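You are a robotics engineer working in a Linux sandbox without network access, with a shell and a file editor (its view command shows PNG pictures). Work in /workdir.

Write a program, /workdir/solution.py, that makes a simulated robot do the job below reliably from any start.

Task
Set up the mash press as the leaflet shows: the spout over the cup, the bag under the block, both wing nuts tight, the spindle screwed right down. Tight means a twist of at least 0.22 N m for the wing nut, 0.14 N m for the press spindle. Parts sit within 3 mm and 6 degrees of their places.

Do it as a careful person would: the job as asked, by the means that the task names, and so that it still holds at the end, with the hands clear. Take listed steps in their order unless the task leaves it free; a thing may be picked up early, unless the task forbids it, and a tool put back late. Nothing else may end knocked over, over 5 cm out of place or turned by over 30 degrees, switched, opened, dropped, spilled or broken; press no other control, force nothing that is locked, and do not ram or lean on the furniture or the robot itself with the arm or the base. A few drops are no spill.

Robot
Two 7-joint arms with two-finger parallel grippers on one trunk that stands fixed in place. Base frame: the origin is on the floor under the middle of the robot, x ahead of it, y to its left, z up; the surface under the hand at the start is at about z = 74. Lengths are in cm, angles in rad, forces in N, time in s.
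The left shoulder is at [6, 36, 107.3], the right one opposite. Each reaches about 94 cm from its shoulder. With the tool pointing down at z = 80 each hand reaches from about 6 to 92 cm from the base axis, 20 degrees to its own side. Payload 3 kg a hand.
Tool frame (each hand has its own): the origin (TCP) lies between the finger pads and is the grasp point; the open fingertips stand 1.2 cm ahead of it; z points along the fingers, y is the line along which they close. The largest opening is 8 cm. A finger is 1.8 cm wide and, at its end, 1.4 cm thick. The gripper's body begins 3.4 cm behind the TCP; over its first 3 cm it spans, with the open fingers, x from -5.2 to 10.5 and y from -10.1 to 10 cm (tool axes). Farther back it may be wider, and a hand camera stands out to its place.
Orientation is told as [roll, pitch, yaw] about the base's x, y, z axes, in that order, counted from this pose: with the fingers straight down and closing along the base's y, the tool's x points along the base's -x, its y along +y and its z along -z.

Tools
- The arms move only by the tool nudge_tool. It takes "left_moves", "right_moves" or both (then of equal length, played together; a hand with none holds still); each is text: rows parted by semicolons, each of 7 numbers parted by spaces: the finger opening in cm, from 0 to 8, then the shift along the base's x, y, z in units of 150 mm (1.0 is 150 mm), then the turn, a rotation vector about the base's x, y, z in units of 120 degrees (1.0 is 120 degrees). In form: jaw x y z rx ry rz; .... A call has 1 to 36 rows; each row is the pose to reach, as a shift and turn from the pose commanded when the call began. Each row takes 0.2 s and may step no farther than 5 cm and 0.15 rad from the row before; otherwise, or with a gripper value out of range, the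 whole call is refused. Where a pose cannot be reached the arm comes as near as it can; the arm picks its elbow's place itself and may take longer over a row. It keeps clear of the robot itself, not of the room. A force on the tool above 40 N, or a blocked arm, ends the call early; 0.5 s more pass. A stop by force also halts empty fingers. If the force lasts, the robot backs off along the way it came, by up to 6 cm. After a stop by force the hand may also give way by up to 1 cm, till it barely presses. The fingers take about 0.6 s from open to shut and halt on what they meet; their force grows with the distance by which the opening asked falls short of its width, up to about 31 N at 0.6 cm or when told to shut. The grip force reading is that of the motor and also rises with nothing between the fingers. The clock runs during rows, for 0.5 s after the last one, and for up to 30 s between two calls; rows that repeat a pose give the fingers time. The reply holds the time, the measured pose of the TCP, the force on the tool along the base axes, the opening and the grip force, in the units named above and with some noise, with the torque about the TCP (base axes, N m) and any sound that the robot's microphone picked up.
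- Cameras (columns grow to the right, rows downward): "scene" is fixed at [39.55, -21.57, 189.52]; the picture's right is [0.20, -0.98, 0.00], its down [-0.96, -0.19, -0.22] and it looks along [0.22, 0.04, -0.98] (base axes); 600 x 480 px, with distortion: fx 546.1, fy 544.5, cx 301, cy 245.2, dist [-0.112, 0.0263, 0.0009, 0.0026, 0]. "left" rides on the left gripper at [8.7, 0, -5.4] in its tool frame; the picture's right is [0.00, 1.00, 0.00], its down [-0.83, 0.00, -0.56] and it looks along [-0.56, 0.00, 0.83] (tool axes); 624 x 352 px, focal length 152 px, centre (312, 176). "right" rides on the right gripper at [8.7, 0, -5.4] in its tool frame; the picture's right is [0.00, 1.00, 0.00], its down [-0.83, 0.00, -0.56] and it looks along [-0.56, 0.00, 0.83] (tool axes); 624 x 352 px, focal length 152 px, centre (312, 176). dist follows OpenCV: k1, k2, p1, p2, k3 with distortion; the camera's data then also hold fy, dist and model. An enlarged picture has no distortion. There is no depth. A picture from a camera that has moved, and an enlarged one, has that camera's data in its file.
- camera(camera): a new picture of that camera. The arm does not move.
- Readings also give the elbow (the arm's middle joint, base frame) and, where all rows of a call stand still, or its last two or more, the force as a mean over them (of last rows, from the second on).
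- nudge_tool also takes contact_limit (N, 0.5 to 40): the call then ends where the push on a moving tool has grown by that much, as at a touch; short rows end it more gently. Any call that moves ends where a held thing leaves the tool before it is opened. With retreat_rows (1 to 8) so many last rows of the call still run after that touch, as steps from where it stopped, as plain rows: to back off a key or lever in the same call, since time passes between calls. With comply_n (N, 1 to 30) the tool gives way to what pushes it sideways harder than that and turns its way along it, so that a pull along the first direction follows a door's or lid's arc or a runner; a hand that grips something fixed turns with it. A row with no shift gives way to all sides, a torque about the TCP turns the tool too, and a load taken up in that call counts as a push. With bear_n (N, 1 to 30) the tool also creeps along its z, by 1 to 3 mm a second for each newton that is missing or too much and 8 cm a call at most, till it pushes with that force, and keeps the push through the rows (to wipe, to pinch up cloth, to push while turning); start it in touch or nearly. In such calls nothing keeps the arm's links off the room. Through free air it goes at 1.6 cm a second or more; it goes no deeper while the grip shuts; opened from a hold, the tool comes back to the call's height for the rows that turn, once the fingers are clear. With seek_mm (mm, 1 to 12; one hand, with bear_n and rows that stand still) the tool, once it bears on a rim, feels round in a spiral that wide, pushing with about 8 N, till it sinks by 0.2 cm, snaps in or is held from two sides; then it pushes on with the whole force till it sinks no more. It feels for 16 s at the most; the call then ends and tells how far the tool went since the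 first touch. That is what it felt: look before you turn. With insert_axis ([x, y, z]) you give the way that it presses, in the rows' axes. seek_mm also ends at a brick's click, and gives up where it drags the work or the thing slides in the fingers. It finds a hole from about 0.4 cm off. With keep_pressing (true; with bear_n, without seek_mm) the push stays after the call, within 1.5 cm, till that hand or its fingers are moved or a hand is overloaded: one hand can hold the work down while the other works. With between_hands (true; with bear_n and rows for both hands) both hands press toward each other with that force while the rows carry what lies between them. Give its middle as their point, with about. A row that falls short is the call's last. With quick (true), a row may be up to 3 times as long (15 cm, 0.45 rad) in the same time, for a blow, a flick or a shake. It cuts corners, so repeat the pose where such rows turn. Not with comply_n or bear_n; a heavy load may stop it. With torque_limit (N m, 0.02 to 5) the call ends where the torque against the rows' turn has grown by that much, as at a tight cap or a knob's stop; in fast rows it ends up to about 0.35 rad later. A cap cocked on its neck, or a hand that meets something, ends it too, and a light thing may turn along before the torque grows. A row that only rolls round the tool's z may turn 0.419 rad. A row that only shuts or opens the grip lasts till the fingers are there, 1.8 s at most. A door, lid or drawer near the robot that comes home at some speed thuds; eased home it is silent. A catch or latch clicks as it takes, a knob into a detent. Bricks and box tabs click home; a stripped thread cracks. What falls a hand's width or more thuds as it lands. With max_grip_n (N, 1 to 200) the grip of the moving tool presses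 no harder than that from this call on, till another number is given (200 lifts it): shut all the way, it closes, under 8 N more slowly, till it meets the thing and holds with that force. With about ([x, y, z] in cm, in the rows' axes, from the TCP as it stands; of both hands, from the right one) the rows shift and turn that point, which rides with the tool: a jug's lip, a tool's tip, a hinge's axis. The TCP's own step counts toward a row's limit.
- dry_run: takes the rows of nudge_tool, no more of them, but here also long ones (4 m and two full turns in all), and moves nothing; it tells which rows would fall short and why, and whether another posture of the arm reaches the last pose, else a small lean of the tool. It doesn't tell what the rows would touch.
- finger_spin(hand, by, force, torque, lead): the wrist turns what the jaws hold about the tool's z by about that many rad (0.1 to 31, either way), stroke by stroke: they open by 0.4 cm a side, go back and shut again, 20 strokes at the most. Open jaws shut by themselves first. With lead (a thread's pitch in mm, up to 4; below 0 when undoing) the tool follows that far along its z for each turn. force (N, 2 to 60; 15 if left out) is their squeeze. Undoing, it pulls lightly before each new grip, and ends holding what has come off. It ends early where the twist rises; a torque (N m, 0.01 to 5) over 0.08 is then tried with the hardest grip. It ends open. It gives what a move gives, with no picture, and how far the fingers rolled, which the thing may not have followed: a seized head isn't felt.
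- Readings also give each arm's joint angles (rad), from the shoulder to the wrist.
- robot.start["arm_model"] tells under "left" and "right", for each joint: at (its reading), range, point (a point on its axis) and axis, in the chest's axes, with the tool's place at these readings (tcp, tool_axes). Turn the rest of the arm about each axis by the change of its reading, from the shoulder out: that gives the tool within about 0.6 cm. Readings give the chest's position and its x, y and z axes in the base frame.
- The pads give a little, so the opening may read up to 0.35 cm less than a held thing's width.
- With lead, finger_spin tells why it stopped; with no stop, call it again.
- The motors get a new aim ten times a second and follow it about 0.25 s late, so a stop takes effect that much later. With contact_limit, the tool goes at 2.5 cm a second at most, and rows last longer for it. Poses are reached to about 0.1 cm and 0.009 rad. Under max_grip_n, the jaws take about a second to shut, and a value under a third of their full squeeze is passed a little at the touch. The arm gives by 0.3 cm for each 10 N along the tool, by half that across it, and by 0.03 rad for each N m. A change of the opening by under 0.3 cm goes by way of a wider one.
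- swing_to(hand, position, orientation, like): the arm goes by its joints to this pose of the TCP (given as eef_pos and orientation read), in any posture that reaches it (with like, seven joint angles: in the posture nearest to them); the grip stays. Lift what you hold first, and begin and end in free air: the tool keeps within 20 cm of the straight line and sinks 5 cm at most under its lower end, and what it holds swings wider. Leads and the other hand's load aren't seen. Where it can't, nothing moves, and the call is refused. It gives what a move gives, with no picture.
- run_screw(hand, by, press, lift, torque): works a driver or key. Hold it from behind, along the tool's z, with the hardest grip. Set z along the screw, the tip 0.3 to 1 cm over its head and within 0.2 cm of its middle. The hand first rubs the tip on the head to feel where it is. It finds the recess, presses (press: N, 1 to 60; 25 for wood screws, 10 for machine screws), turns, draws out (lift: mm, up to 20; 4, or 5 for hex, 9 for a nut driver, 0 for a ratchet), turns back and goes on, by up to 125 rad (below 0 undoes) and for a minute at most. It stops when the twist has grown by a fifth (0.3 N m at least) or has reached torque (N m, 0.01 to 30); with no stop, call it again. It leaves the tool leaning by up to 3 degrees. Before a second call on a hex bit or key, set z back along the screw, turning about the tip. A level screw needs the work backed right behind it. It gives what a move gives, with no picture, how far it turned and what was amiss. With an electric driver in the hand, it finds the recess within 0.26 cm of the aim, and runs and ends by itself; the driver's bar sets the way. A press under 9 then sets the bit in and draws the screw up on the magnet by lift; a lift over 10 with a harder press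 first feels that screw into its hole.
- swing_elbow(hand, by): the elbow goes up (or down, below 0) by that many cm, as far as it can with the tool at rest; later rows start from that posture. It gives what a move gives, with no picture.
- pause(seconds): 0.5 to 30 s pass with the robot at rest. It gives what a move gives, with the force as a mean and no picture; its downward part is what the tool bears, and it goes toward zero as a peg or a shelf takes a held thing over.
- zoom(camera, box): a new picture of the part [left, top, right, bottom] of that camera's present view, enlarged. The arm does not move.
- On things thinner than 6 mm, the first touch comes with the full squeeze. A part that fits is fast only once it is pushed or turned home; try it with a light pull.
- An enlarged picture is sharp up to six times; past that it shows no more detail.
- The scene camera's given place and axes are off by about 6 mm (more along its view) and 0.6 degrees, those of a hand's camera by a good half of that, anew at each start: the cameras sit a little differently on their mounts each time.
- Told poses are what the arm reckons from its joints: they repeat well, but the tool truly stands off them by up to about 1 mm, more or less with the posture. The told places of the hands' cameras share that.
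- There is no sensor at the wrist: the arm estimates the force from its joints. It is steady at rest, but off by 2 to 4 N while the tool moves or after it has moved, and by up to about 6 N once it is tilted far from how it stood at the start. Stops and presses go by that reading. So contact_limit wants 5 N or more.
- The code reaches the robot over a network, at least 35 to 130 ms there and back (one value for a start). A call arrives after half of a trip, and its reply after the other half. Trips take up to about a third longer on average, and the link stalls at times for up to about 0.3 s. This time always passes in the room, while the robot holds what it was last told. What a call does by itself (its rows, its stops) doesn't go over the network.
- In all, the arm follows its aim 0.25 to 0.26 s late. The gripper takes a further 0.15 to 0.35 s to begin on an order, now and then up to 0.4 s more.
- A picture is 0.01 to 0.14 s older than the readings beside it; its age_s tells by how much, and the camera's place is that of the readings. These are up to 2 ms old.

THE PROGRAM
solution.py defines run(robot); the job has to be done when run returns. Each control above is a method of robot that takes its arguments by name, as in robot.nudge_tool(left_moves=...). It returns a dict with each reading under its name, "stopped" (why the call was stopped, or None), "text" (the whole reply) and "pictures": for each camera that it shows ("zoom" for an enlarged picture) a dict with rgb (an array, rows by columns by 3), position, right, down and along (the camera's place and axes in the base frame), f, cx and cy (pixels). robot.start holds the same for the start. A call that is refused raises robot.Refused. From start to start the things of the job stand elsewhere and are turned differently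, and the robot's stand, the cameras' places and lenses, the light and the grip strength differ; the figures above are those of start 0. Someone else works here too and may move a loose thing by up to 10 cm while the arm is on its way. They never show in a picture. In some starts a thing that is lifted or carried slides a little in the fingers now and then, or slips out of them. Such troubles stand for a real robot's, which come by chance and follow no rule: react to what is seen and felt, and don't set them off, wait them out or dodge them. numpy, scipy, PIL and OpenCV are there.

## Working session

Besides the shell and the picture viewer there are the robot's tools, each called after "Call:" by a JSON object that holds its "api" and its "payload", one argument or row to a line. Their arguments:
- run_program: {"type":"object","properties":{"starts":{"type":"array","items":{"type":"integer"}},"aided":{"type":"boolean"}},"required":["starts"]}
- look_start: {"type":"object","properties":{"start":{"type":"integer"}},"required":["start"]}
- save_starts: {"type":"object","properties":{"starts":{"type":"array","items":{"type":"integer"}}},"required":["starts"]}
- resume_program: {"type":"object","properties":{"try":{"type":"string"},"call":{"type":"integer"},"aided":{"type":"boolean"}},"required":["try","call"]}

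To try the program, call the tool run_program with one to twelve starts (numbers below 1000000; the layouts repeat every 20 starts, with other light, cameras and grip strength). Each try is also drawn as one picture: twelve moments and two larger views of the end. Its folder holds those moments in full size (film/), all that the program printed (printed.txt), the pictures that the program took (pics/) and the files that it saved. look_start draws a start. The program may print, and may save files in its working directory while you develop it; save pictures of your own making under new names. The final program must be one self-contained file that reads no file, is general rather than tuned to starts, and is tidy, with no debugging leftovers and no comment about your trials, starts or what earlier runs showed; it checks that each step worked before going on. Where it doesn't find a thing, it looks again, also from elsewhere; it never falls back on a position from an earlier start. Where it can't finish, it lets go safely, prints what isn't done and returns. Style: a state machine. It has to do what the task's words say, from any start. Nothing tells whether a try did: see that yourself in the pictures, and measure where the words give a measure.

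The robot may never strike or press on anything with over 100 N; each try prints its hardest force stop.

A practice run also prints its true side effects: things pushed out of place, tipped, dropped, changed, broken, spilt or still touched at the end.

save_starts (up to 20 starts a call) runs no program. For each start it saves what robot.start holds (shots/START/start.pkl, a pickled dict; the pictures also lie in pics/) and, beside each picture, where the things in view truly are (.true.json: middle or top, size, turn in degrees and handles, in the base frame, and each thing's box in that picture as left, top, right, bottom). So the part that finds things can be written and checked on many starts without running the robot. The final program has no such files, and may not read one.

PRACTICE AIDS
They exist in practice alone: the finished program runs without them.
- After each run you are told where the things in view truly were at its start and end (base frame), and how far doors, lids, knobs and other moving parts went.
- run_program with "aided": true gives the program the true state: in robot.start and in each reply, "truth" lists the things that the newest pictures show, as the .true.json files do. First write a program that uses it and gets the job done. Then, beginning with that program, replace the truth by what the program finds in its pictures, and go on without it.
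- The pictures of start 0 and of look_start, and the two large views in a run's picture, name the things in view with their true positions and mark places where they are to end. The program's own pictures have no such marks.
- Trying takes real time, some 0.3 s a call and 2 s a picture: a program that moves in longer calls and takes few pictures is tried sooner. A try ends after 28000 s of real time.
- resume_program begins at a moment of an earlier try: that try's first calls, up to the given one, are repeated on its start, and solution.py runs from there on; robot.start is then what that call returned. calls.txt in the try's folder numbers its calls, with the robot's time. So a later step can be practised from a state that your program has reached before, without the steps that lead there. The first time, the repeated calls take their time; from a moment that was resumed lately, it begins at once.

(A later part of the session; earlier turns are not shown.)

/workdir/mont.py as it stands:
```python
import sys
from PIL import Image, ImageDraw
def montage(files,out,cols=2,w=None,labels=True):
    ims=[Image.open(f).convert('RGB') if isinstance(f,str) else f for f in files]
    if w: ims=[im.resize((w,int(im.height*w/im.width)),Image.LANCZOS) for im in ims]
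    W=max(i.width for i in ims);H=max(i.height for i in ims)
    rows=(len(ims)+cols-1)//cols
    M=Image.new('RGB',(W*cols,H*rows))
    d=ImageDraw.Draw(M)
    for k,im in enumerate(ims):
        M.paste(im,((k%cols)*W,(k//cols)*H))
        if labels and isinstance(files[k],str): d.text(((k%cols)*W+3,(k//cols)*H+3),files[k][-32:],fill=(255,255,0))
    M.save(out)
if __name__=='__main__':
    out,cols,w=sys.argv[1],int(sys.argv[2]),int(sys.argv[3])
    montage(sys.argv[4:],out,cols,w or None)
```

View /workdir/tmp/a.png

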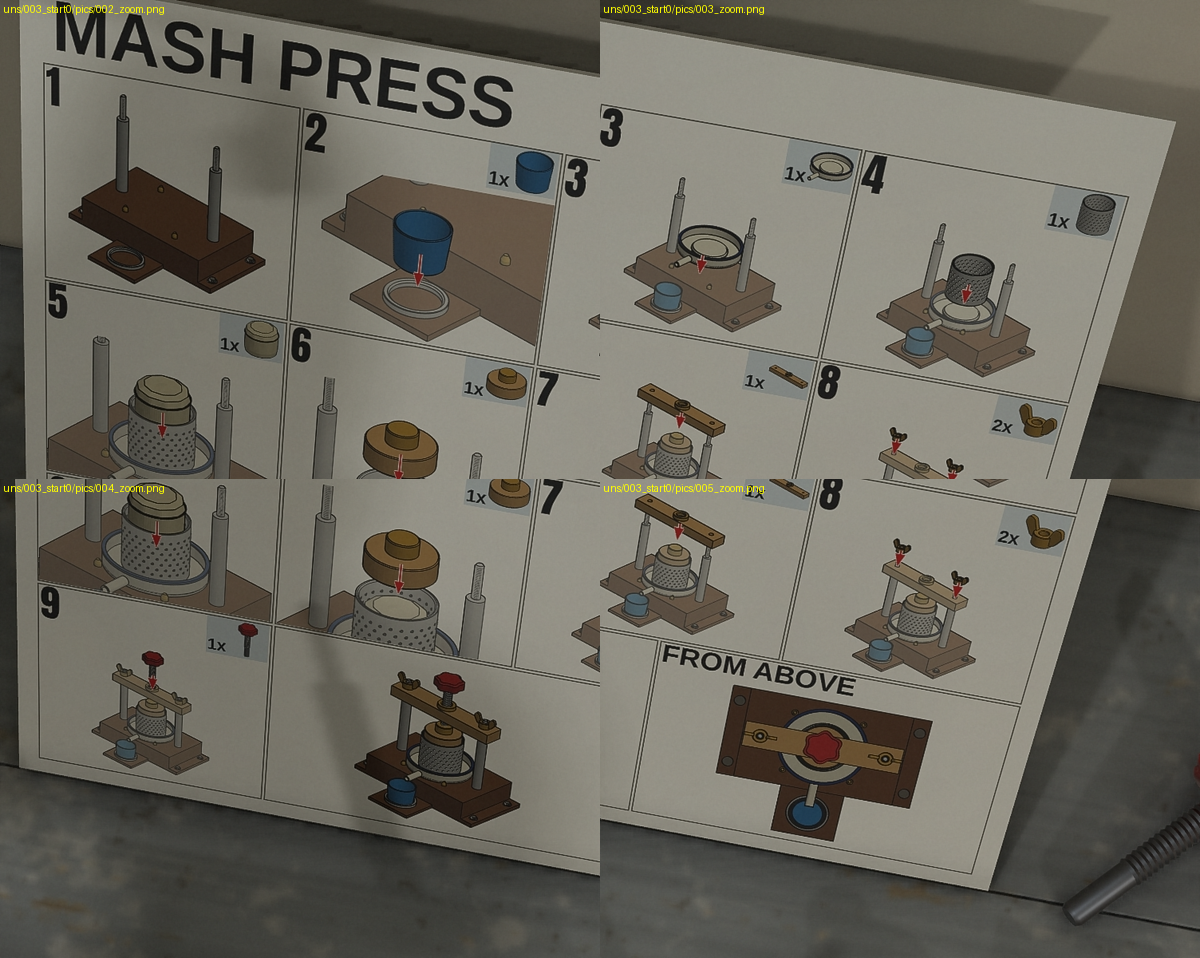

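View /workdir/tmp/b.png

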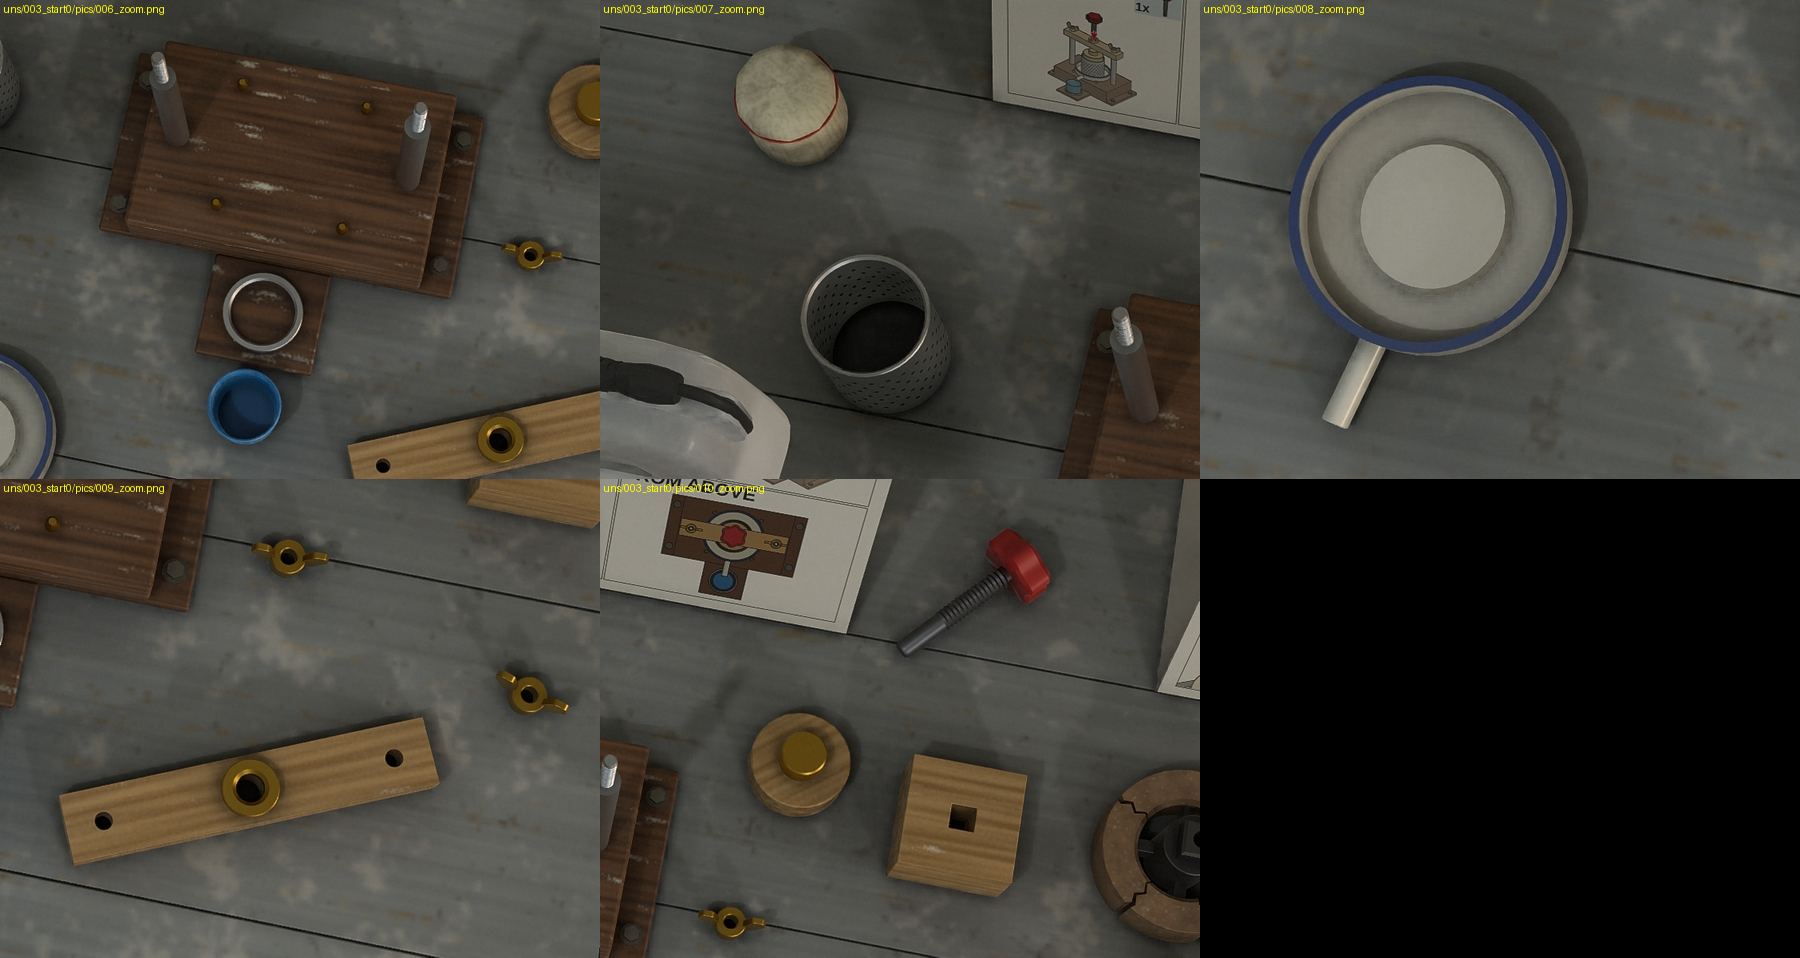

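```bash
cd /workdir; ls shots/0/pics; python3 mont.py tmp/a.png 3 0 $(for i in 0 1 2 3 4 5 6 7 8; do echo shots/$i/pics/000_scene.png; done); python3 mont.py tmp/b.png 3 0 $(for i in 9 10 11 12 13 14 15 16 17 18 19; do echo shots/$i/pics/000_scene.png; done)
python3 - <<'EOF'
import pickle, json
for i in range(20):
    s=pickle.load(open(f'/workdir/shots/{i}/start.pkl','rb'))
    t=json.load(open(f'/workdir/shots/{i}/pics/000_scene.true.json'))['things']
    print(i,s['left_eef_pos'],s['right_eef_pos'],s['chest position'], s['pictures']['scene']['position'])
    print('   ',' | '.join(f"{x['name'].split()[-1]} {x['centre']} {x['yaw']:.0f} t{x['tilt']}" for x in t))
EOF
```

```text
000_left.json
000_left.png
000_left.true.json
000_right.json
000_right.png
000_right.true.json
000_scene.json
000_scene.png
000_scene.true.json
0 [55.19, 8.95, 117.58] [42.27, -40.17, 117.66] [0.01, 0.01, 107.3] [ 39.55 -21.57 189.52]
    cup [55.3, -14.2, 75.8] -124 t0 | pan [48.5, 3.6, 75.0] -102 t0 | barrel [73.6, 9.4, 77.3] -120 t0 | bag [86.4, 17.8, 76.6] -116 t0 | block [80.3, -33.4, 75.8] -52 t0 | beam [56.5, -31.0, 75.4] -66 t0 | nut [69.5, -30.9, 75.2] -88 t0 | nut [64.6, -44.7, 75.2] 72 t0 | spindle [92.8, -42.0, 75.5] 46 t80
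1 [40.93, 3.19, 111.18] [41.38, -36.97, 109.31] [0.0, -0.01, 107.31] [ 31.6   -3.48 186.74]
    cup [53.7, -6.7, 75.8] -125 t0 | pan [57.1, 9.5, 75.0] 88 t0 | barrel [77.3, -3.8, 77.3] -83 t0 | bag [76.3, 6.2, 76.6] -91 t0 | block [70.5, -39.2, 75.8] 10 t0 | beam [45.0, -40.4, 75.4] 20 t0 | nut [50.3, -27.4, 75.2] -40 t0 | nut [49.7, -50.2, 75.2] 173 t0 | spindle [84.7, -48.9, 75.5] 81 t80
2 [40.79, 4.1, 109.85] [37.98, -43.81, 112.49] [0.0, 0.0, 107.3] [ 23.09 -12.06 183.83]
    cup [49.6, -11.8, 75.8] 171 t0 | pan [59.7, 5.5, 75.0] 89 t0 | barrel [78.6, -8.2, 77.3] 154 t0 | bag [75.4, 2.8, 76.6] 70 t0 | block [71.0, -37.4, 75.8] -77 t0 | beam [47.4, -42.4, 75.4] 126 t0 | nut [52.7, -27.9, 75.2] -92 t0 | nut [61.5, -38.9, 75.2] -110 t0 | spindle [83.1, -49.0, 75.5] -161 t80
3 [66.25, 13.7, 115.68] [49.82, -33.03, 107.57] [0.01, 0.01, 107.3] [ 43.02 -15.3  182.63]
    cup [52.7, -7.1, 75.8] 9 t0 | pan [52.7, 8.5, 75.0] -137 t0 | barrel [82.0, 4.4, 77.3] 77 t0 | bag [80.6, 14.4, 76.6] -42 t0 | block [81.2, -33.2, 75.8] -66 t0 | beam [47.7, -30.3, 75.4] 62 t0 | nut [59.3, -23.7, 75.2] 89 t0 | nut [68.2, -30.0, 75.2] 23 t0 | spindle [62.8, -44.5, 75.5] -157 t80 | millstone [64.6, -57.5, 76.5] -80 t0 | holder [78.1, -43.5, 75.8] -90 t0
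4 [57.2, -2.16, 117.47] [42.13, -32.38, 111.83] [-0.0, -0.0, 107.3] [ 24.59 -76.18 161.95]
    cup [58.0, -11.4, 75.8] 4 t0 | pan [41.2, 3.2, 75.0] -111 t0 | barrel [66.4, 9.1, 77.3] -99 t0 | bag [76.1, 13.1, 76.6] 24 t0 | block [77.6, -39.2, 75.8] -178 t0 | beam [43.4, -40.4, 75.4] -147 t0 | nut [58.8, -41.6, 75.2] -149 t0 | nut [78.0, -31.5, 75.2] -112 t0 | spindle [89.5, -48.3, 75.5] 171 t80
5 [48.38, 3.77, 113.31] [39.89, -33.4, 110.01] [0.02, -0.01, 107.29] [ 33.11 -98.35 145.4 ]
    cup [51.6, -12.2, 75.8] -78 t0 | pan [61.0, 17.2, 75.0] 175 t0 | barrel [69.1, 1.9, 77.3] 97 t0 | bag [56.0, -2.6, 76.6] -26 t0 | block [73.1, -39.3, 75.8] -79 t0 | beam [49.0, -39.9, 75.4] 154 t0 | nut [63.4, -39.6, 75.2] -146 t0 | nut [61.9, -51.0, 75.2] -37 t0 | spindle [89.6, -49.6, 75.5] 30 t80
6 [59.22, 13.8, 115.84] [46.87, -30.45, 114.24] [0.0, -0.01, 107.29] [ 45.16  -7.37 181.31]
    cup [59.1, -6.8, 75.8] -130 t0 | pan [62.6, 9.4, 75.0] -164 t0 | barrel [82.3, -3.8, 77.3] -108 t0 | bag [79.4, 7.9, 76.6] 1 t0 | block [84.2, -24.2, 75.8] 72 t0 | beam [52.8, -24.1, 75.4] -58 t0 | nut [67.7, -33.0, 75.2] -113 t0 | nut [54.0, -38.8, 75.2] 85 t0 | spindle [81.2, -36.3, 75.5] 97 t80
7 [62.28, 13.78, 114.79] [48.19, -41.49, 109.61] [-0.01, -0.02, 107.3] [ 45.54  -7.85 185.36]
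    cup [53.5, 1.1, 75.8] 135 t0 | pan [57.5, 16.1, 75.0] 60 t0 | barrel [84.5, -0.8, 77.3] 7 t0 | bag [80.9, 9.3, 76.6] 28 t0 | block [83.7, -24.5, 75.8] -83 t0 | beam [56.5, -28.5, 75.4] -27 t0 | nut [71.0, -34.2, 75.2] 154 t0 | nut [49.8, -42.6, 75.2] 164 t0 | spindle [71.4, -45.2, 75.5] 23 t80 | millstone [64.6, -57.5, 76.5] -80 t0 | nut [58.1, -67.5, 74.8] 90 t0
8 [43.5, 54.95, 114.63] [46.62, -32.64, 114.62] [0.0, 0.0, 107.31] [ 32.76  33.55 190.18]
    cup [50.6, -6.7, 75.8] -69 t0 | pan [62.5, 11.7, 75.0] 169 t0 | barrel [84.1, -1.3, 77.3] -70 t0 | bag [79.1, 11.3, 76.6] 4 t0 | block [83.8, -32.1, 75.8] -1 t0 | beam [51.5, -28.1, 75.4] 121 t0 | nut [65.0, -29.8, 75.2] 0 t0 | nut [62.8, -33.7, 75.2] 172 t0 | spindle [70.7, -39.7, 75.5] -134 t80
9 [52.42, -1.18, 114.31] [43.05, -35.67, 110.66] [-0.0, 0.0, 107.29] [ 34.73  -2.99 185.32]
    cup [55.4, -8.6, 75.8] 133 t0 | pan [62.7, 7.9, 75.0] -146 t0 | barrel [78.3, -10.7, 77.3] 39 t0 | bag [79.2, 10.1, 76.6] -128 t0 | block [73.9, -37.9, 75.8] 128 t0 | beam [44.5, -31.9, 75.4] 27 t0 | nut [62.6, -36.2, 75.2] -135 t0 | nut [60.6, -45.6, 75.2] -162 t0 | spindle [83.9, -46.9, 75.5] -4 t80
10 [56.49, 9.64, 111.76] [41.73, -43.01, 112.88] [0.01, -0.0, 107.31] [ 28.17 -30.87 184.31]
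    cup [53.9, -15.0, 75.8] 37 t0 | pan [62.4, 20.2, 75.0] 100 t0 | barrel [67.1, 2.7, 77.3] 46 t0 | bag [82.7, 8.7, 76.6] 58 t0 | block [82.9, -32.0, 75.8] 173 t0 | beam [54.3, -41.6, 75.4] 21 t0 | nut [70.3, -31.7, 75.2] 100 t0 | nut [67.6, -41.0, 75.2] -94 t0 | spindle [78.0, -48.1, 75.5] 109 t80
11 [55.53, 3.89, 107.95] [39.51, -38.94, 114.86] [0.0, 0.01, 107.3] [ 38.01 -22.01 190.32]
    cup [54.2, -6.3, 75.8] -33 t0 | pan [50.9, 13.8, 75.0] -28 t0 | barrel [78.6, -12.0, 77.3] 28 t0 | bag [67.0, 3.6, 76.6] -85 t0 | block [79.1, -37.0, 75.8] -100 t0 | beam [48.3, -30.2, 75.4] -78 t0 | nut [69.4, -39.2, 75.2] 87 t0 | nut [55.7, -44.2, 75.2] -13 t0 | spindle [83.6, -48.2, 75.5] 109 t80
12 [40.86, 4.05, 108.72] [41.18, -30.65, 108.59] [0.01, -0.0, 107.3] [ 32.64  -7.26 189.33]
    cup [56.9, -8.4, 75.8] 42 t0 | pan [60.7, 6.6, 75.0] -24 t0 | barrel [79.8, 11.8, 77.3] 61 t0 | bag [69.4, 21.8, 76.6] -129 t0 | block [83.4, -30.4, 75.8] -104 t0 | beam [42.7, -26.4, 75.4] 61 t0 | nut [69.4, -38.3, 75.2] 166 t0 | nut [68.5, -45.4, 75.2] 5 t0 | spindle [93.5, -45.2, 75.5] -174 t80
13 [53.24, 15.02, 113.63] [49.07, -41.64, 116.69] [0.0, -0.01, 107.33] [ 46.39 -18.92 180.92]
    cup [59.4, -4.6, 75.8] -36 t0 | pan [54.7, 11.7, 75.0] 43 t0 | barrel [82.8, 7.2, 77.3] -180 t0 | bag [73.4, 18.4, 76.6] -14 t0 | block [83.9, -22.6, 75.8] 63 t0 | beam [45.2, -26.0, 75.4] 166 t0 | nut [65.2, -31.5, 75.2] 77 t0 | nut [58.5, -38.3, 75.2] 13 t0 | spindle [80.3, -33.4, 75.5] 56 t80
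14 [63.78, 17.45, 110.91] [46.89, -28.66, 107.34] [-0.0, 0.0, 107.3] [ 30.6  -81.99 195.51]
    cup [64.9, 1.2, 75.8] 171 t0 | pan [67.8, 12.5, 75.0] 78 t0 | barrel [82.6, 13.3, 77.3] -39 t0 | bag [78.0, 24.6, 76.6] -165 t0 | block [86.4, -25.4, 75.8] -63 t0 | beam [52.8, -25.2, 75.4] -117 t0 | nut [73.9, -25.5, 75.2] -163 t0 | nut [64.3, -33.3, 75.2] 101 t0 | spindle [87.0, -41.0, 75.5] -125 t80
15 [48.59, -0.62, 108.69] [47.71, -48.85, 111.18] [-0.0, -0.0, 107.31] [ 23.33 -25.71 186.09]
    cup [48.7, -9.8, 75.8] -139 t0 | pan [61.2, 8.8, 75.0] 27 t0 | barrel [78.7, -17.3, 77.3] 169 t0 | bag [83.6, 8.1, 76.6] 95 t0 | block [76.3, -38.6, 75.8] -135 t0 | beam [40.0, -44.9, 75.4] 127 t0 | nut [48.9, -31.2, 75.2] -153 t0 | nut [63.6, -42.3, 75.2] 173 t0 | spindle [84.2, -47.5, 75.5] -7 t80 | millstone [59.6, -62.5, 76.5] -80 t0 | holder [73.1, -48.5, 75.8] -90 t0 | nut [53.1, -72.5, 74.8] 90 t0
16 [40.93, 3.22, 107.1] [46.78, -35.67, 116.98] [-0.01, 0.01, 107.3] [ 35.05  -6.05 195.05]
    cup [44.9, -11.9, 75.8] 172 t0 | pan [55.1, 15.6, 75.0] 22 t0 | barrel [71.5, 7.4, 77.3] 146 t0 | bag [73.3, 24.9, 76.6] -56 t0 | block [77.9, -33.8, 75.8] -105 t0 | beam [56.3, -36.0, 75.4] -76 t0 | nut [54.5, -17.5, 75.2] -121 t0 | nut [64.2, -36.7, 75.2] 53 t0 | spindle [88.9, -41.5, 75.5] -34 t80
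17 [40.86, 3.62, 106.88] [42.21, -46.59, 112.79] [-0.0, 0.0, 107.31] [ 39.66 -38.5  188.05]
    cup [46.6, -11.2, 75.8] -166 t0 | pan [54.2, 6.3, 75.0] 82 t0 | barrel [79.1, -14.5, 77.3] -178 t0 | bag [73.2, 0.2, 76.6] -65 t0 | block [77.8, -37.9, 75.8] -130 t0 | beam [45.0, -27.6, 75.4] 130 t0 | nut [59.1, -42.0, 75.2] -126 t0 | nut [63.4, -51.5, 75.2] 148 t0 | spindle [81.3, -49.6, 75.5] 177 t80 | millstone [59.6, -62.5, 76.5] -80 t0
18 [48.36, 3.66, 112.59] [48.32, -44.13, 106.77] [-0.0, -0.0, 107.31] [ 38.77  64.36 154.05]
    cup [58.0, 2.8, 75.8] -140 t0 | pan [61.0, 18.4, 75.0] 33 t0 | barrel [75.8, 7.0, 77.3] 116 t0 | bag [88.1, 15.5, 76.6] -72 t0 | block [81.1, -30.3, 75.8] 12 t0 | beam [52.3, -12.0, 75.4] -56 t0 | nut [62.0, -34.8, 75.2] -154 t0 | nut [58.8, -40.7, 75.2] -94 t0 | spindle [93.8, -42.2, 75.5] -43 t80 | millstone [64.6, -57.5, 76.5] -80 t0 | nut [58.1, -67.5, 74.8] 90 t0 | holder [78.0, -43.5, 75.8] -90 t0
19 [33.39, 3.08, 113.8] [42.79, -48.92, 116.99] [-0.01, 0.01, 107.29] [ 41.51   1.22 188.17]
    cup [55.1, -2.6, 75.8] -141 t0 | pan [52.0, 13.8, 75.0] -94 t0 | barrel [82.4, -26.6, 77.3] 66 t0 | bag [74.2, 18.8, 76.6] 143 t0 | block [76.2, -38.9, 75.8] -44 t0 | beam [59.9, -40.2, 75.4] -92 t0 | nut [66.9, -34.8, 75.2] 82 t0 | nut [69.8, -48.6, 75.2] -92 t0 | spindle [83.5, -45.5, 75.5] 21 t80
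```

View /workdir/tmp/a.png

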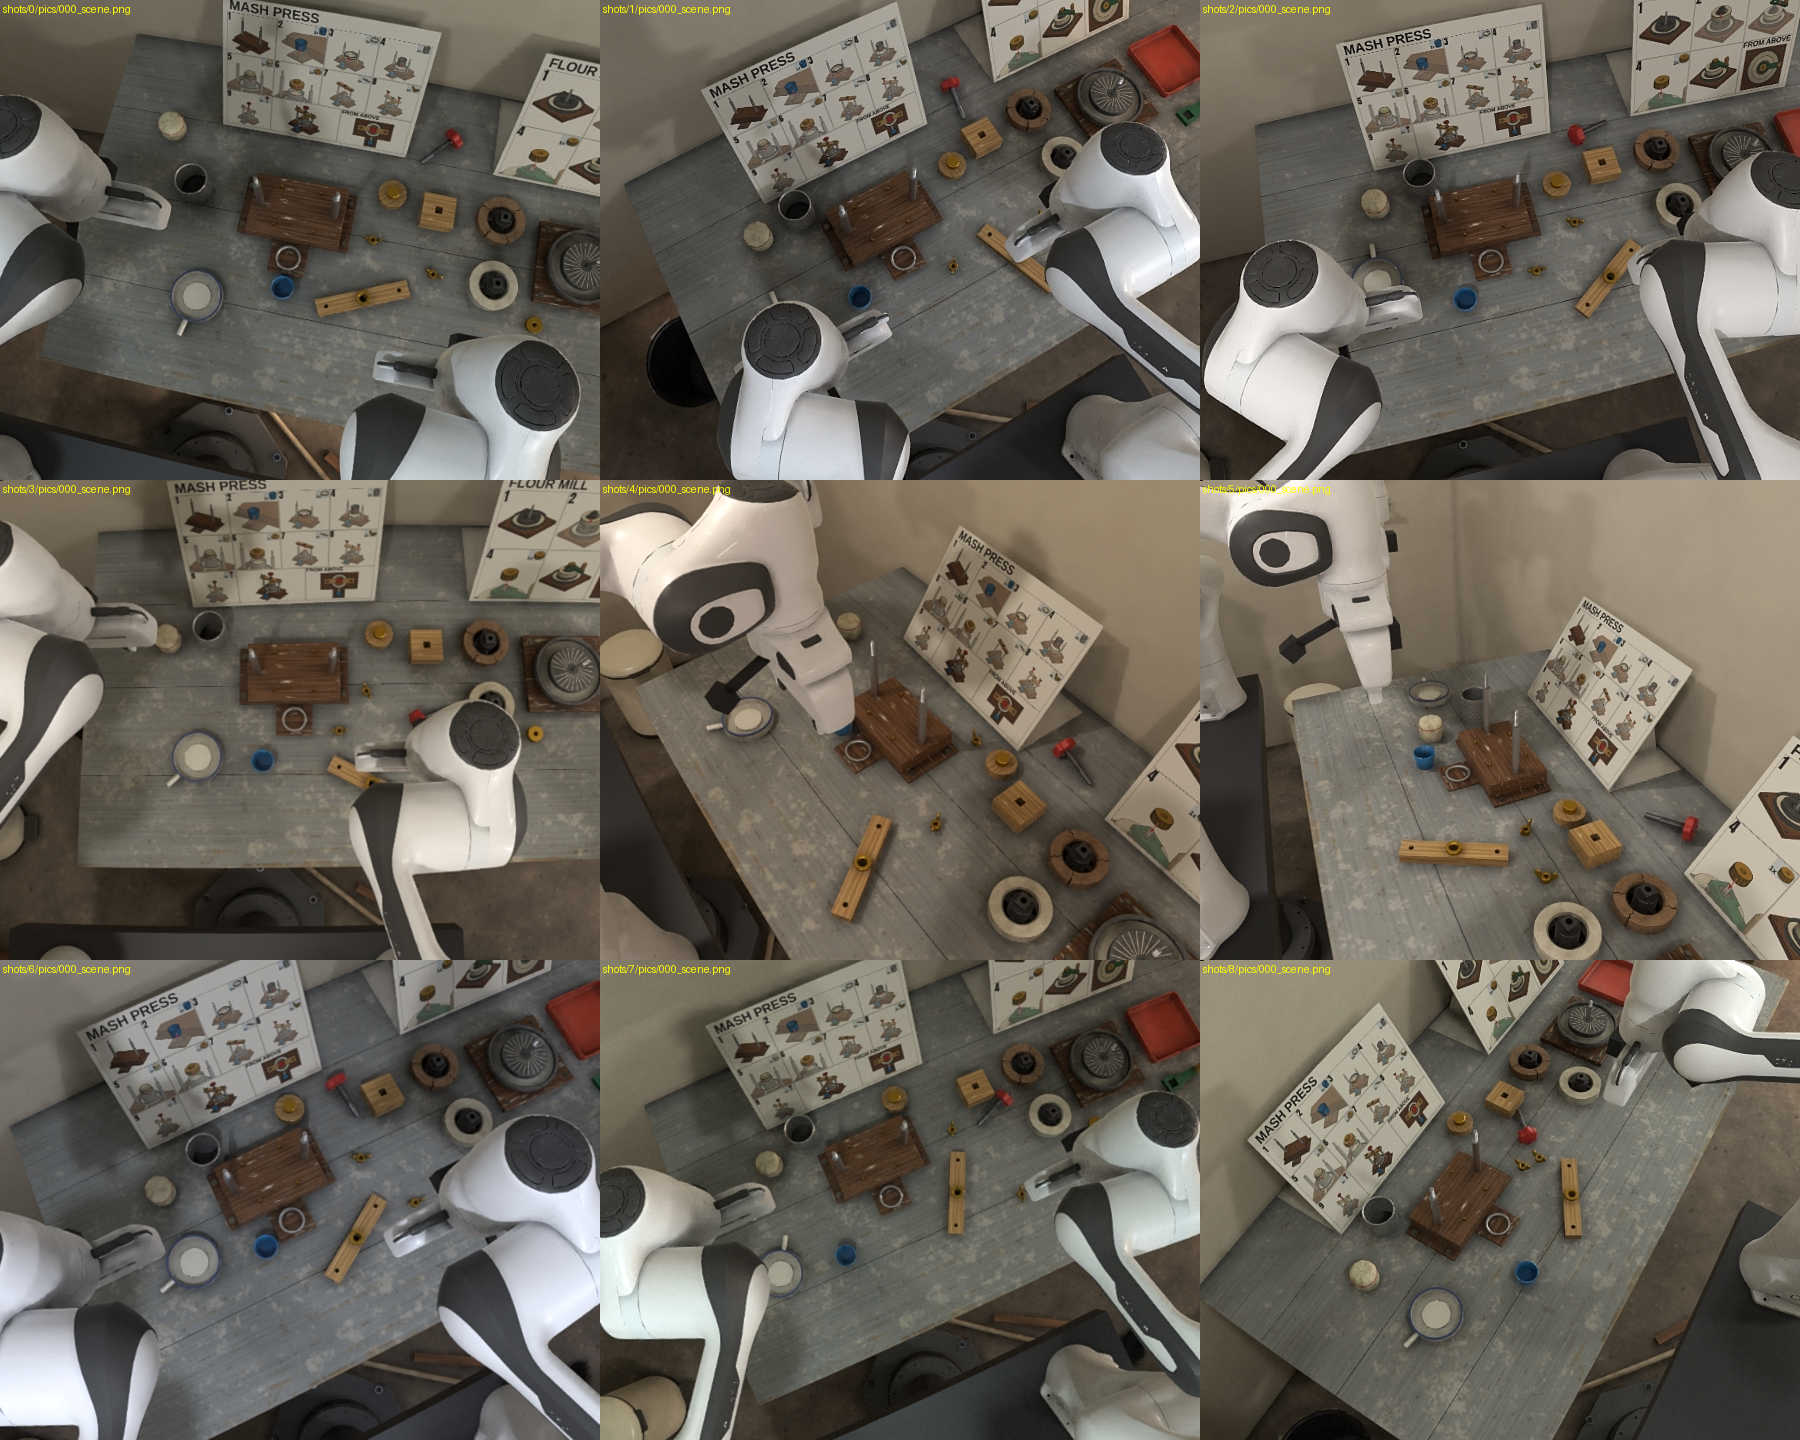

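View /workdir/tmp/b.png

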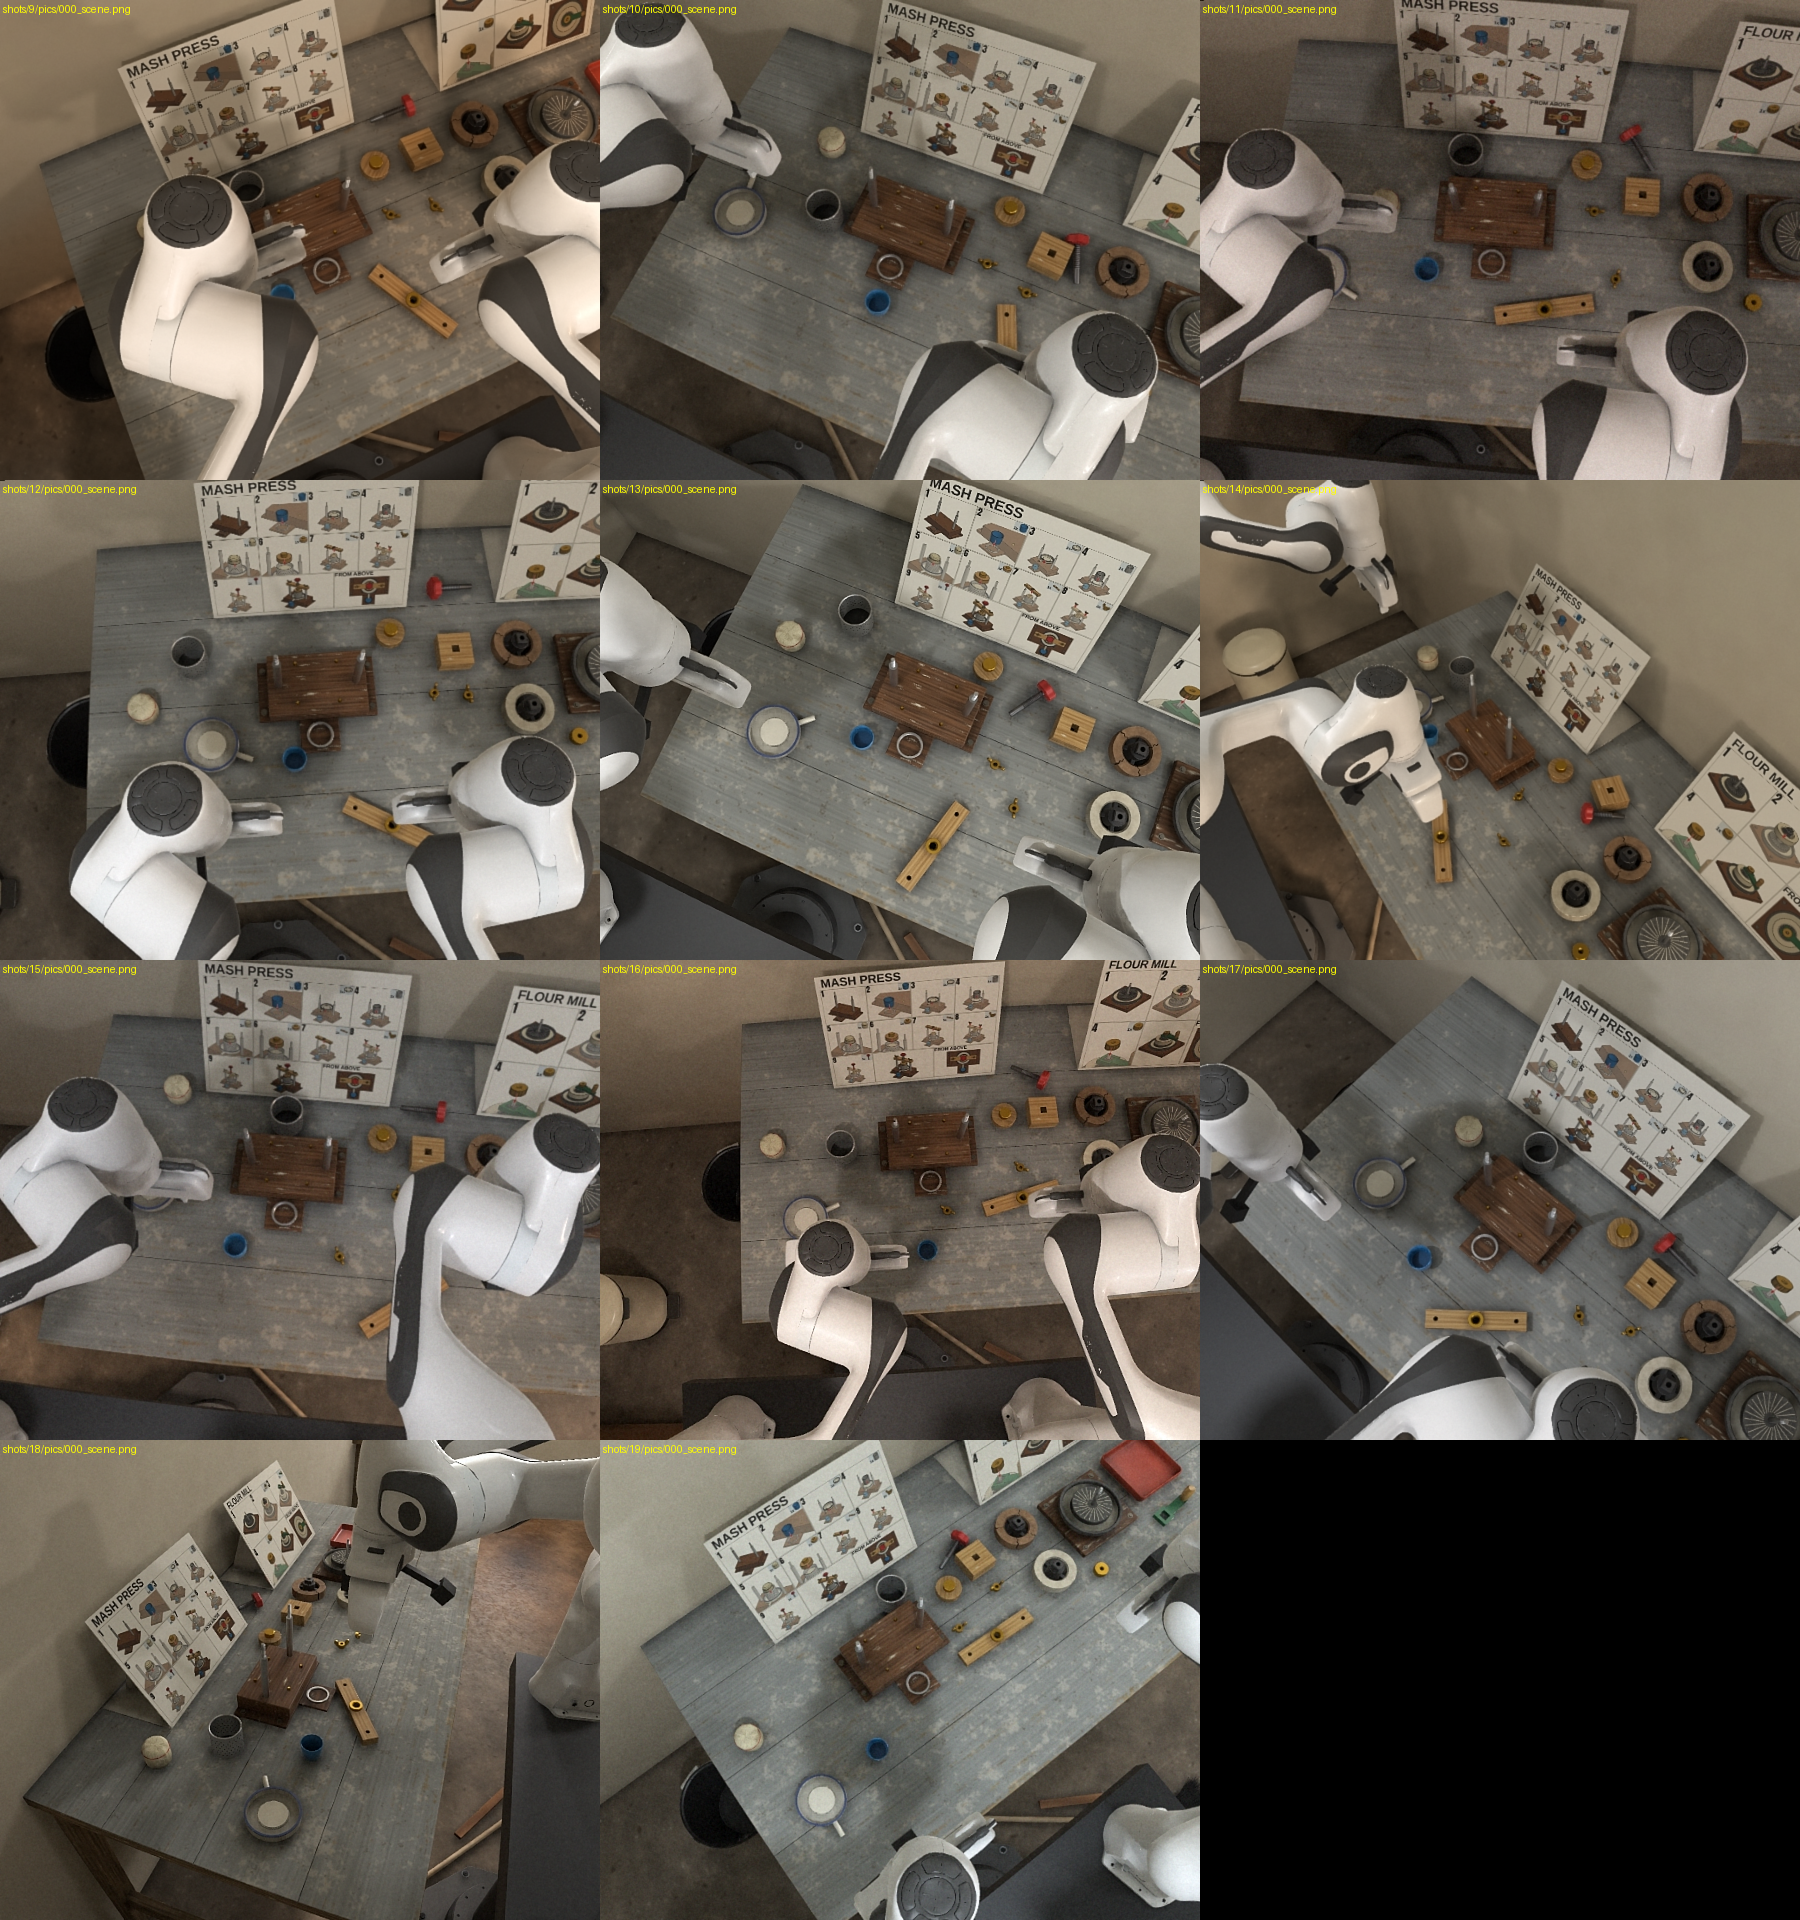

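```bash
cd /workdir; cat > dev.py <<'EOF'
import numpy as np, time, pickle
from scipy.spatial.transform import Rotation as Rot
R0=np.diag([-1.,1.,-1.])
def rpy2R(o): return Rot.from_euler('xyz',o).as_matrix()@R0
def R2rpy(R): return Rot.from_matrix(R@R0).as_euler('xyz')
def down(yaw=0,pitch=0,roll=0):
    return Rot.from_euler('z',yaw).as_matrix()@Rot.from_euler('y',pitch).as_matrix()@Rot.from_euler('x',roll).as_matrix()@R0
class Dev:
    def __init__(s,robot):
        s.r=robot; s.last=robot.start; s.jaw={h:robot.start.get(h+'_gripper_width',8) for h in('left','right')}; s.log=[]
        s.jaw={h:min(8,v) for h,v in s.jaw.items()}
    def pose(s,h): return np.array(s.last[h+'_eef_pos']), rpy2R(s.last[h+'_orientation'])
    def call(s,name,**k):
        t=time.time(); r=getattr(s.r,name)(**k)
        if 'time' in r: s.last=r
        s.dt=time.time()-t
        return r
    def move(s,h,p=None,R=None,jaw=None,step=3.0,hold=1,rstep=0.14,**k):
        p0,Ra=s.pose(h)
        p=p0 if p is None else np.array(p,float); R=Ra if R is None else R
        if jaw is not None: s.jaw[h]=jaw
        rv=Rot.from_matrix(R@Ra.T).as_rotvec(); d=p-p0
        n=int(max(1,np.ceil(np.linalg.norm(d)/step),np.ceil(np.linalg.norm(rv)/rstep)))
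        n=min(n,36-hold)
        rows=[[s.jaw[h],*(d*min(i,n)/n/15),*(rv*min(i,n)/n/np.radians(120))] for i in range(1,n+1+hold)]
        r=s.call('nudge_tool',**{h+'_moves':';'.join(' '.join(f'{v:.5f}' for v in row) for row in rows)},**k)
        p1,R1=s.pose(h)
        print(f"{h} t={r['time']:.1f} rt={s.dt:.1f} p={p1} err={np.round(p1-p,2)} rerr={np.round(Rot.from_matrix(R1@R.T).as_rotvec(),3)} F={r[h+'_ft_force']} T={r[h+'_ft_torque']} w={r[h+'_gripper_width']} g={r[h+'_grasp_force']} stop={r['stopped']} pics={list(r.get('pictures',{}))}")
        return r
    def cam(s,h):
        p,R=s.pose(h)
        c=p+R@np.array([8.7,0,-5.4]); a=np.radians(34.3)
        return c, np.array([R@[0,1,0],R@[-np.cos(a),0,-np.sin(a)],R@[-np.sin(a),0,np.cos(a)]])
    def zoom_at(s,h,P,z=4):
        c,M=s.cam(h); v=M@(np.array(P)-c); u=312+152.1*v[0]/v[2]; w=176+152.1*v[1]/v[2]
        W,H=624/z/2,352/z/2
        u=np.clip(u,W,624-W); w=np.clip(w,H,352-H)
        r=s.call('zoom',camera=h,box=[int(u-W),int(w-H),int(u+W),int(w+H)])
        pic=r['pictures']['zoom']; 
        print('zoom',pic['rgb'].shape,pic['f'],f'rt={s.dt:.1f}')
        return pic
EOF
cat > solution.py <<'EOF'
import sys; sys.path.insert(0,'/workdir')
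from dev import *
import os
def run(robot):
    print(os.getcwd())
    d=Dev(robot)
    r=d.move('left',[45,30,110],down(0))
    print(r['text'])
    r=d.move('right',[62,-14,104],down(0))
    print({k:v for k,v in r['pictures']['right'].items() if k!='rgb'})
    print(d.cam('right'))
    d.zoom_at('right',[73,-13,82],3)
    r=d.move('right',[73,-13,100],down(0))
    d.zoom_at('right',[73,-13,82],2)
    r=d.move('right',[58,-14,86],down(0,-0.8))
    d.zoom_at('right',[73,-13,82],2)
    d.zoom_at('right',[73,-5,92],6)
    r=d.move('right',[58,-14,100],down(0,0))
    r=d.move('right',[64,-28,98],down(1.2,0))
    d.zoom_at('right',[73,-13,82],2)
    print(robot.dry_run(right_moves='8 1 0 0 0 0 0; 8 3 0 0 0 0 0; 8 0 0 0 0 0 1.5'))
EOF
```

```text
(no output)
```

Call:
{"api": "run_program", "payload": {
  "starts": [0]
}}

```text
start 0: the program crashed; ended at 6 s after 2 calls; force stops 0; side effects: none; picture: runs/004_start0/film.png
truly, at the start (base frame, cm): drip cup middle [55.3, -14.2, 75.8], turned -124.0 degrees; drip pan middle [48.5, 3.6, 75.0], turned -102.0 degrees; perforated barrel middle [73.6, 9.4, 77.3], turned -120.0 degrees; cassava mash bag middle [86.4, 17.8, 76.6], turned -116.0 degrees; pressing block middle [80.3, -33.4, 75.8], turned -52.0 degrees; cross beam middle [56.5, -31.0, 75.4], turned -66.0 degrees; wing nut middle [69.5, -30.9, 75.2], turned -88.0 degrees; wing nut middle [64.6, -44.7, 75.2], turned 72.0 degrees; press spindle middle [92.8, -42.0, 75.5], turned 46.0 degrees
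truly, at the end (base frame, cm): drip cup middle [55.3, -14.2, 75.8], turned -124.0 degrees; drip pan middle [48.5, 3.6, 75.0], turned -102.0 degrees; perforated barrel middle [73.6, 9.4, 77.3], turned -120.0 degrees; cassava mash bag middle [86.4, 17.8, 76.6], turned -116.0 degrees; pressing block middle [80.3, -33.4, 75.8], turned -52.0 degrees; cross beam middle [56.5, -31.0, 75.4], turned -66.0 degrees; wing nut middle [69.5, -30.9, 75.2], turned -88.0 degrees; wing nut middle [64.6, -44.7, 75.2], turned 72.0 degrees; press spindle middle [92.8, -42.0, 75.5], turned 46.0 degrees; leaflet middle [99.4, -14.0, 87.3], turned -90.0 degrees; spindle holder middle [78.1, -43.5, 75.8], turned -90.0 degrees
/workdir/runs/004_start0
left t=2.6 rt=2.6 p=[ 44.98  29.98 110.01] err=[-0.02 -0.02  0.01] rerr=[0.    0.    0.002] F=[0.6, -1.1, 0.1] T=[0.08, 0.35, 0.0] w=8.0 g=0.1 stop=None pics=[]
time: 2.6
left_eef_pos: [44.98, 29.98, 110.01]
left_orientation: [0.0, 0.0, 0.002]
left_ft_force: [0.6, -1.1, 0.1]
left_ft_torque: [0.08, 0.35, 0.0]
left_gripper_width: 8.0
left_grasp_force: 0.1
left_joint angles: [0.236, -0.496, -0.075, 2.491, -0.038, 1.147, 0.188]
left_elbow: [-1.49, 38.4, 139.0]
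right_eef_pos: [42.27, -40.16, 117.66]
right_orientation: [0.0, -0.002, 0.0]
right_ft_force: [-0.8, 0.5, -1.0]
right_ft_torque: [-0.03, -0.11, -0.04]
right_gripper_width: 8.0
right_grasp_force: 0.0
right_joint angles: [-0.054, -0.62, -0.049, 2.388, -0.028, 1.372, -0.087]
right_elbow: [-5.61, -35.8, 137.8]
left joints allow a turn about the tool's z of: [4.712, -2.793]
chest position: [0.01, 0.01, 107.3]
chest axes: [[1.0, 0.0001, 0.0], [-0.0001, 1.0, 0.0], [0.0, 0.0, 1.0]]
right t=5.8 rt=3.3 p=[ 61.94 -14.01 103.95] err=[-0.06 -0.01 -0.05] rerr=[0. 0. 0.] F=[0.4, 0.3, -0.4] T=[-0.12, -0.12, 0.1] w=8.0 g=0.1 stop=None pics=[]
Traceback (most recent call last):
  File "solution.py", line 10, in run
    print({k:v for k,v in r['pictures']['right'].items() if k!='rgb'})
                          ~~~~~~~~~~~~~^^^^^^^^^
KeyError: 'right'
```

```bash
cd /workdir; cat > solution.py <<'EOF'
import sys; sys.path.insert(0,'/workdir')
from dev import *
import os
def run(robot):
    d=Dev(robot)
    r=d.move('left',[45,30,110],down(0))
    r=d.move('right',[62,-14,104],down(0))
    r=d.call('camera',camera='right'); print(d.dt, r.keys(), r['text'])
    print({k:v for k,v in r['pictures']['right'].items() if k!='rgb'})
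    print(r.get('truth'))
    print(d.cam('right'))
    d.zoom_at('right',[73,-13,82],3)
    r=d.move('right',[73,-13,100],down(0))
    d.zoom_at('right',[73,-13,82],2)
    r=d.move('right',[58,-14,86],down(0,-0.8))
    d.zoom_at('right',[73,-13,82],2)
    d.zoom_at('right',[73,-5,92],6)
    r=d.move('right',[58,-14,100],down(0,0))
    r=d.move('right',[64,-28,98],down(1.2,0))
    d.zoom_at('right',[73,-13,82],2)
    t=time.time()
    print(robot.dry_run(right_moves='8 1 0 0 0 0 0; 8 3 0 0 0 0 0; 8 0 0 0 0 0 1.5')['text'], time.time()-t)
EOF
```

```text
(no output)
```

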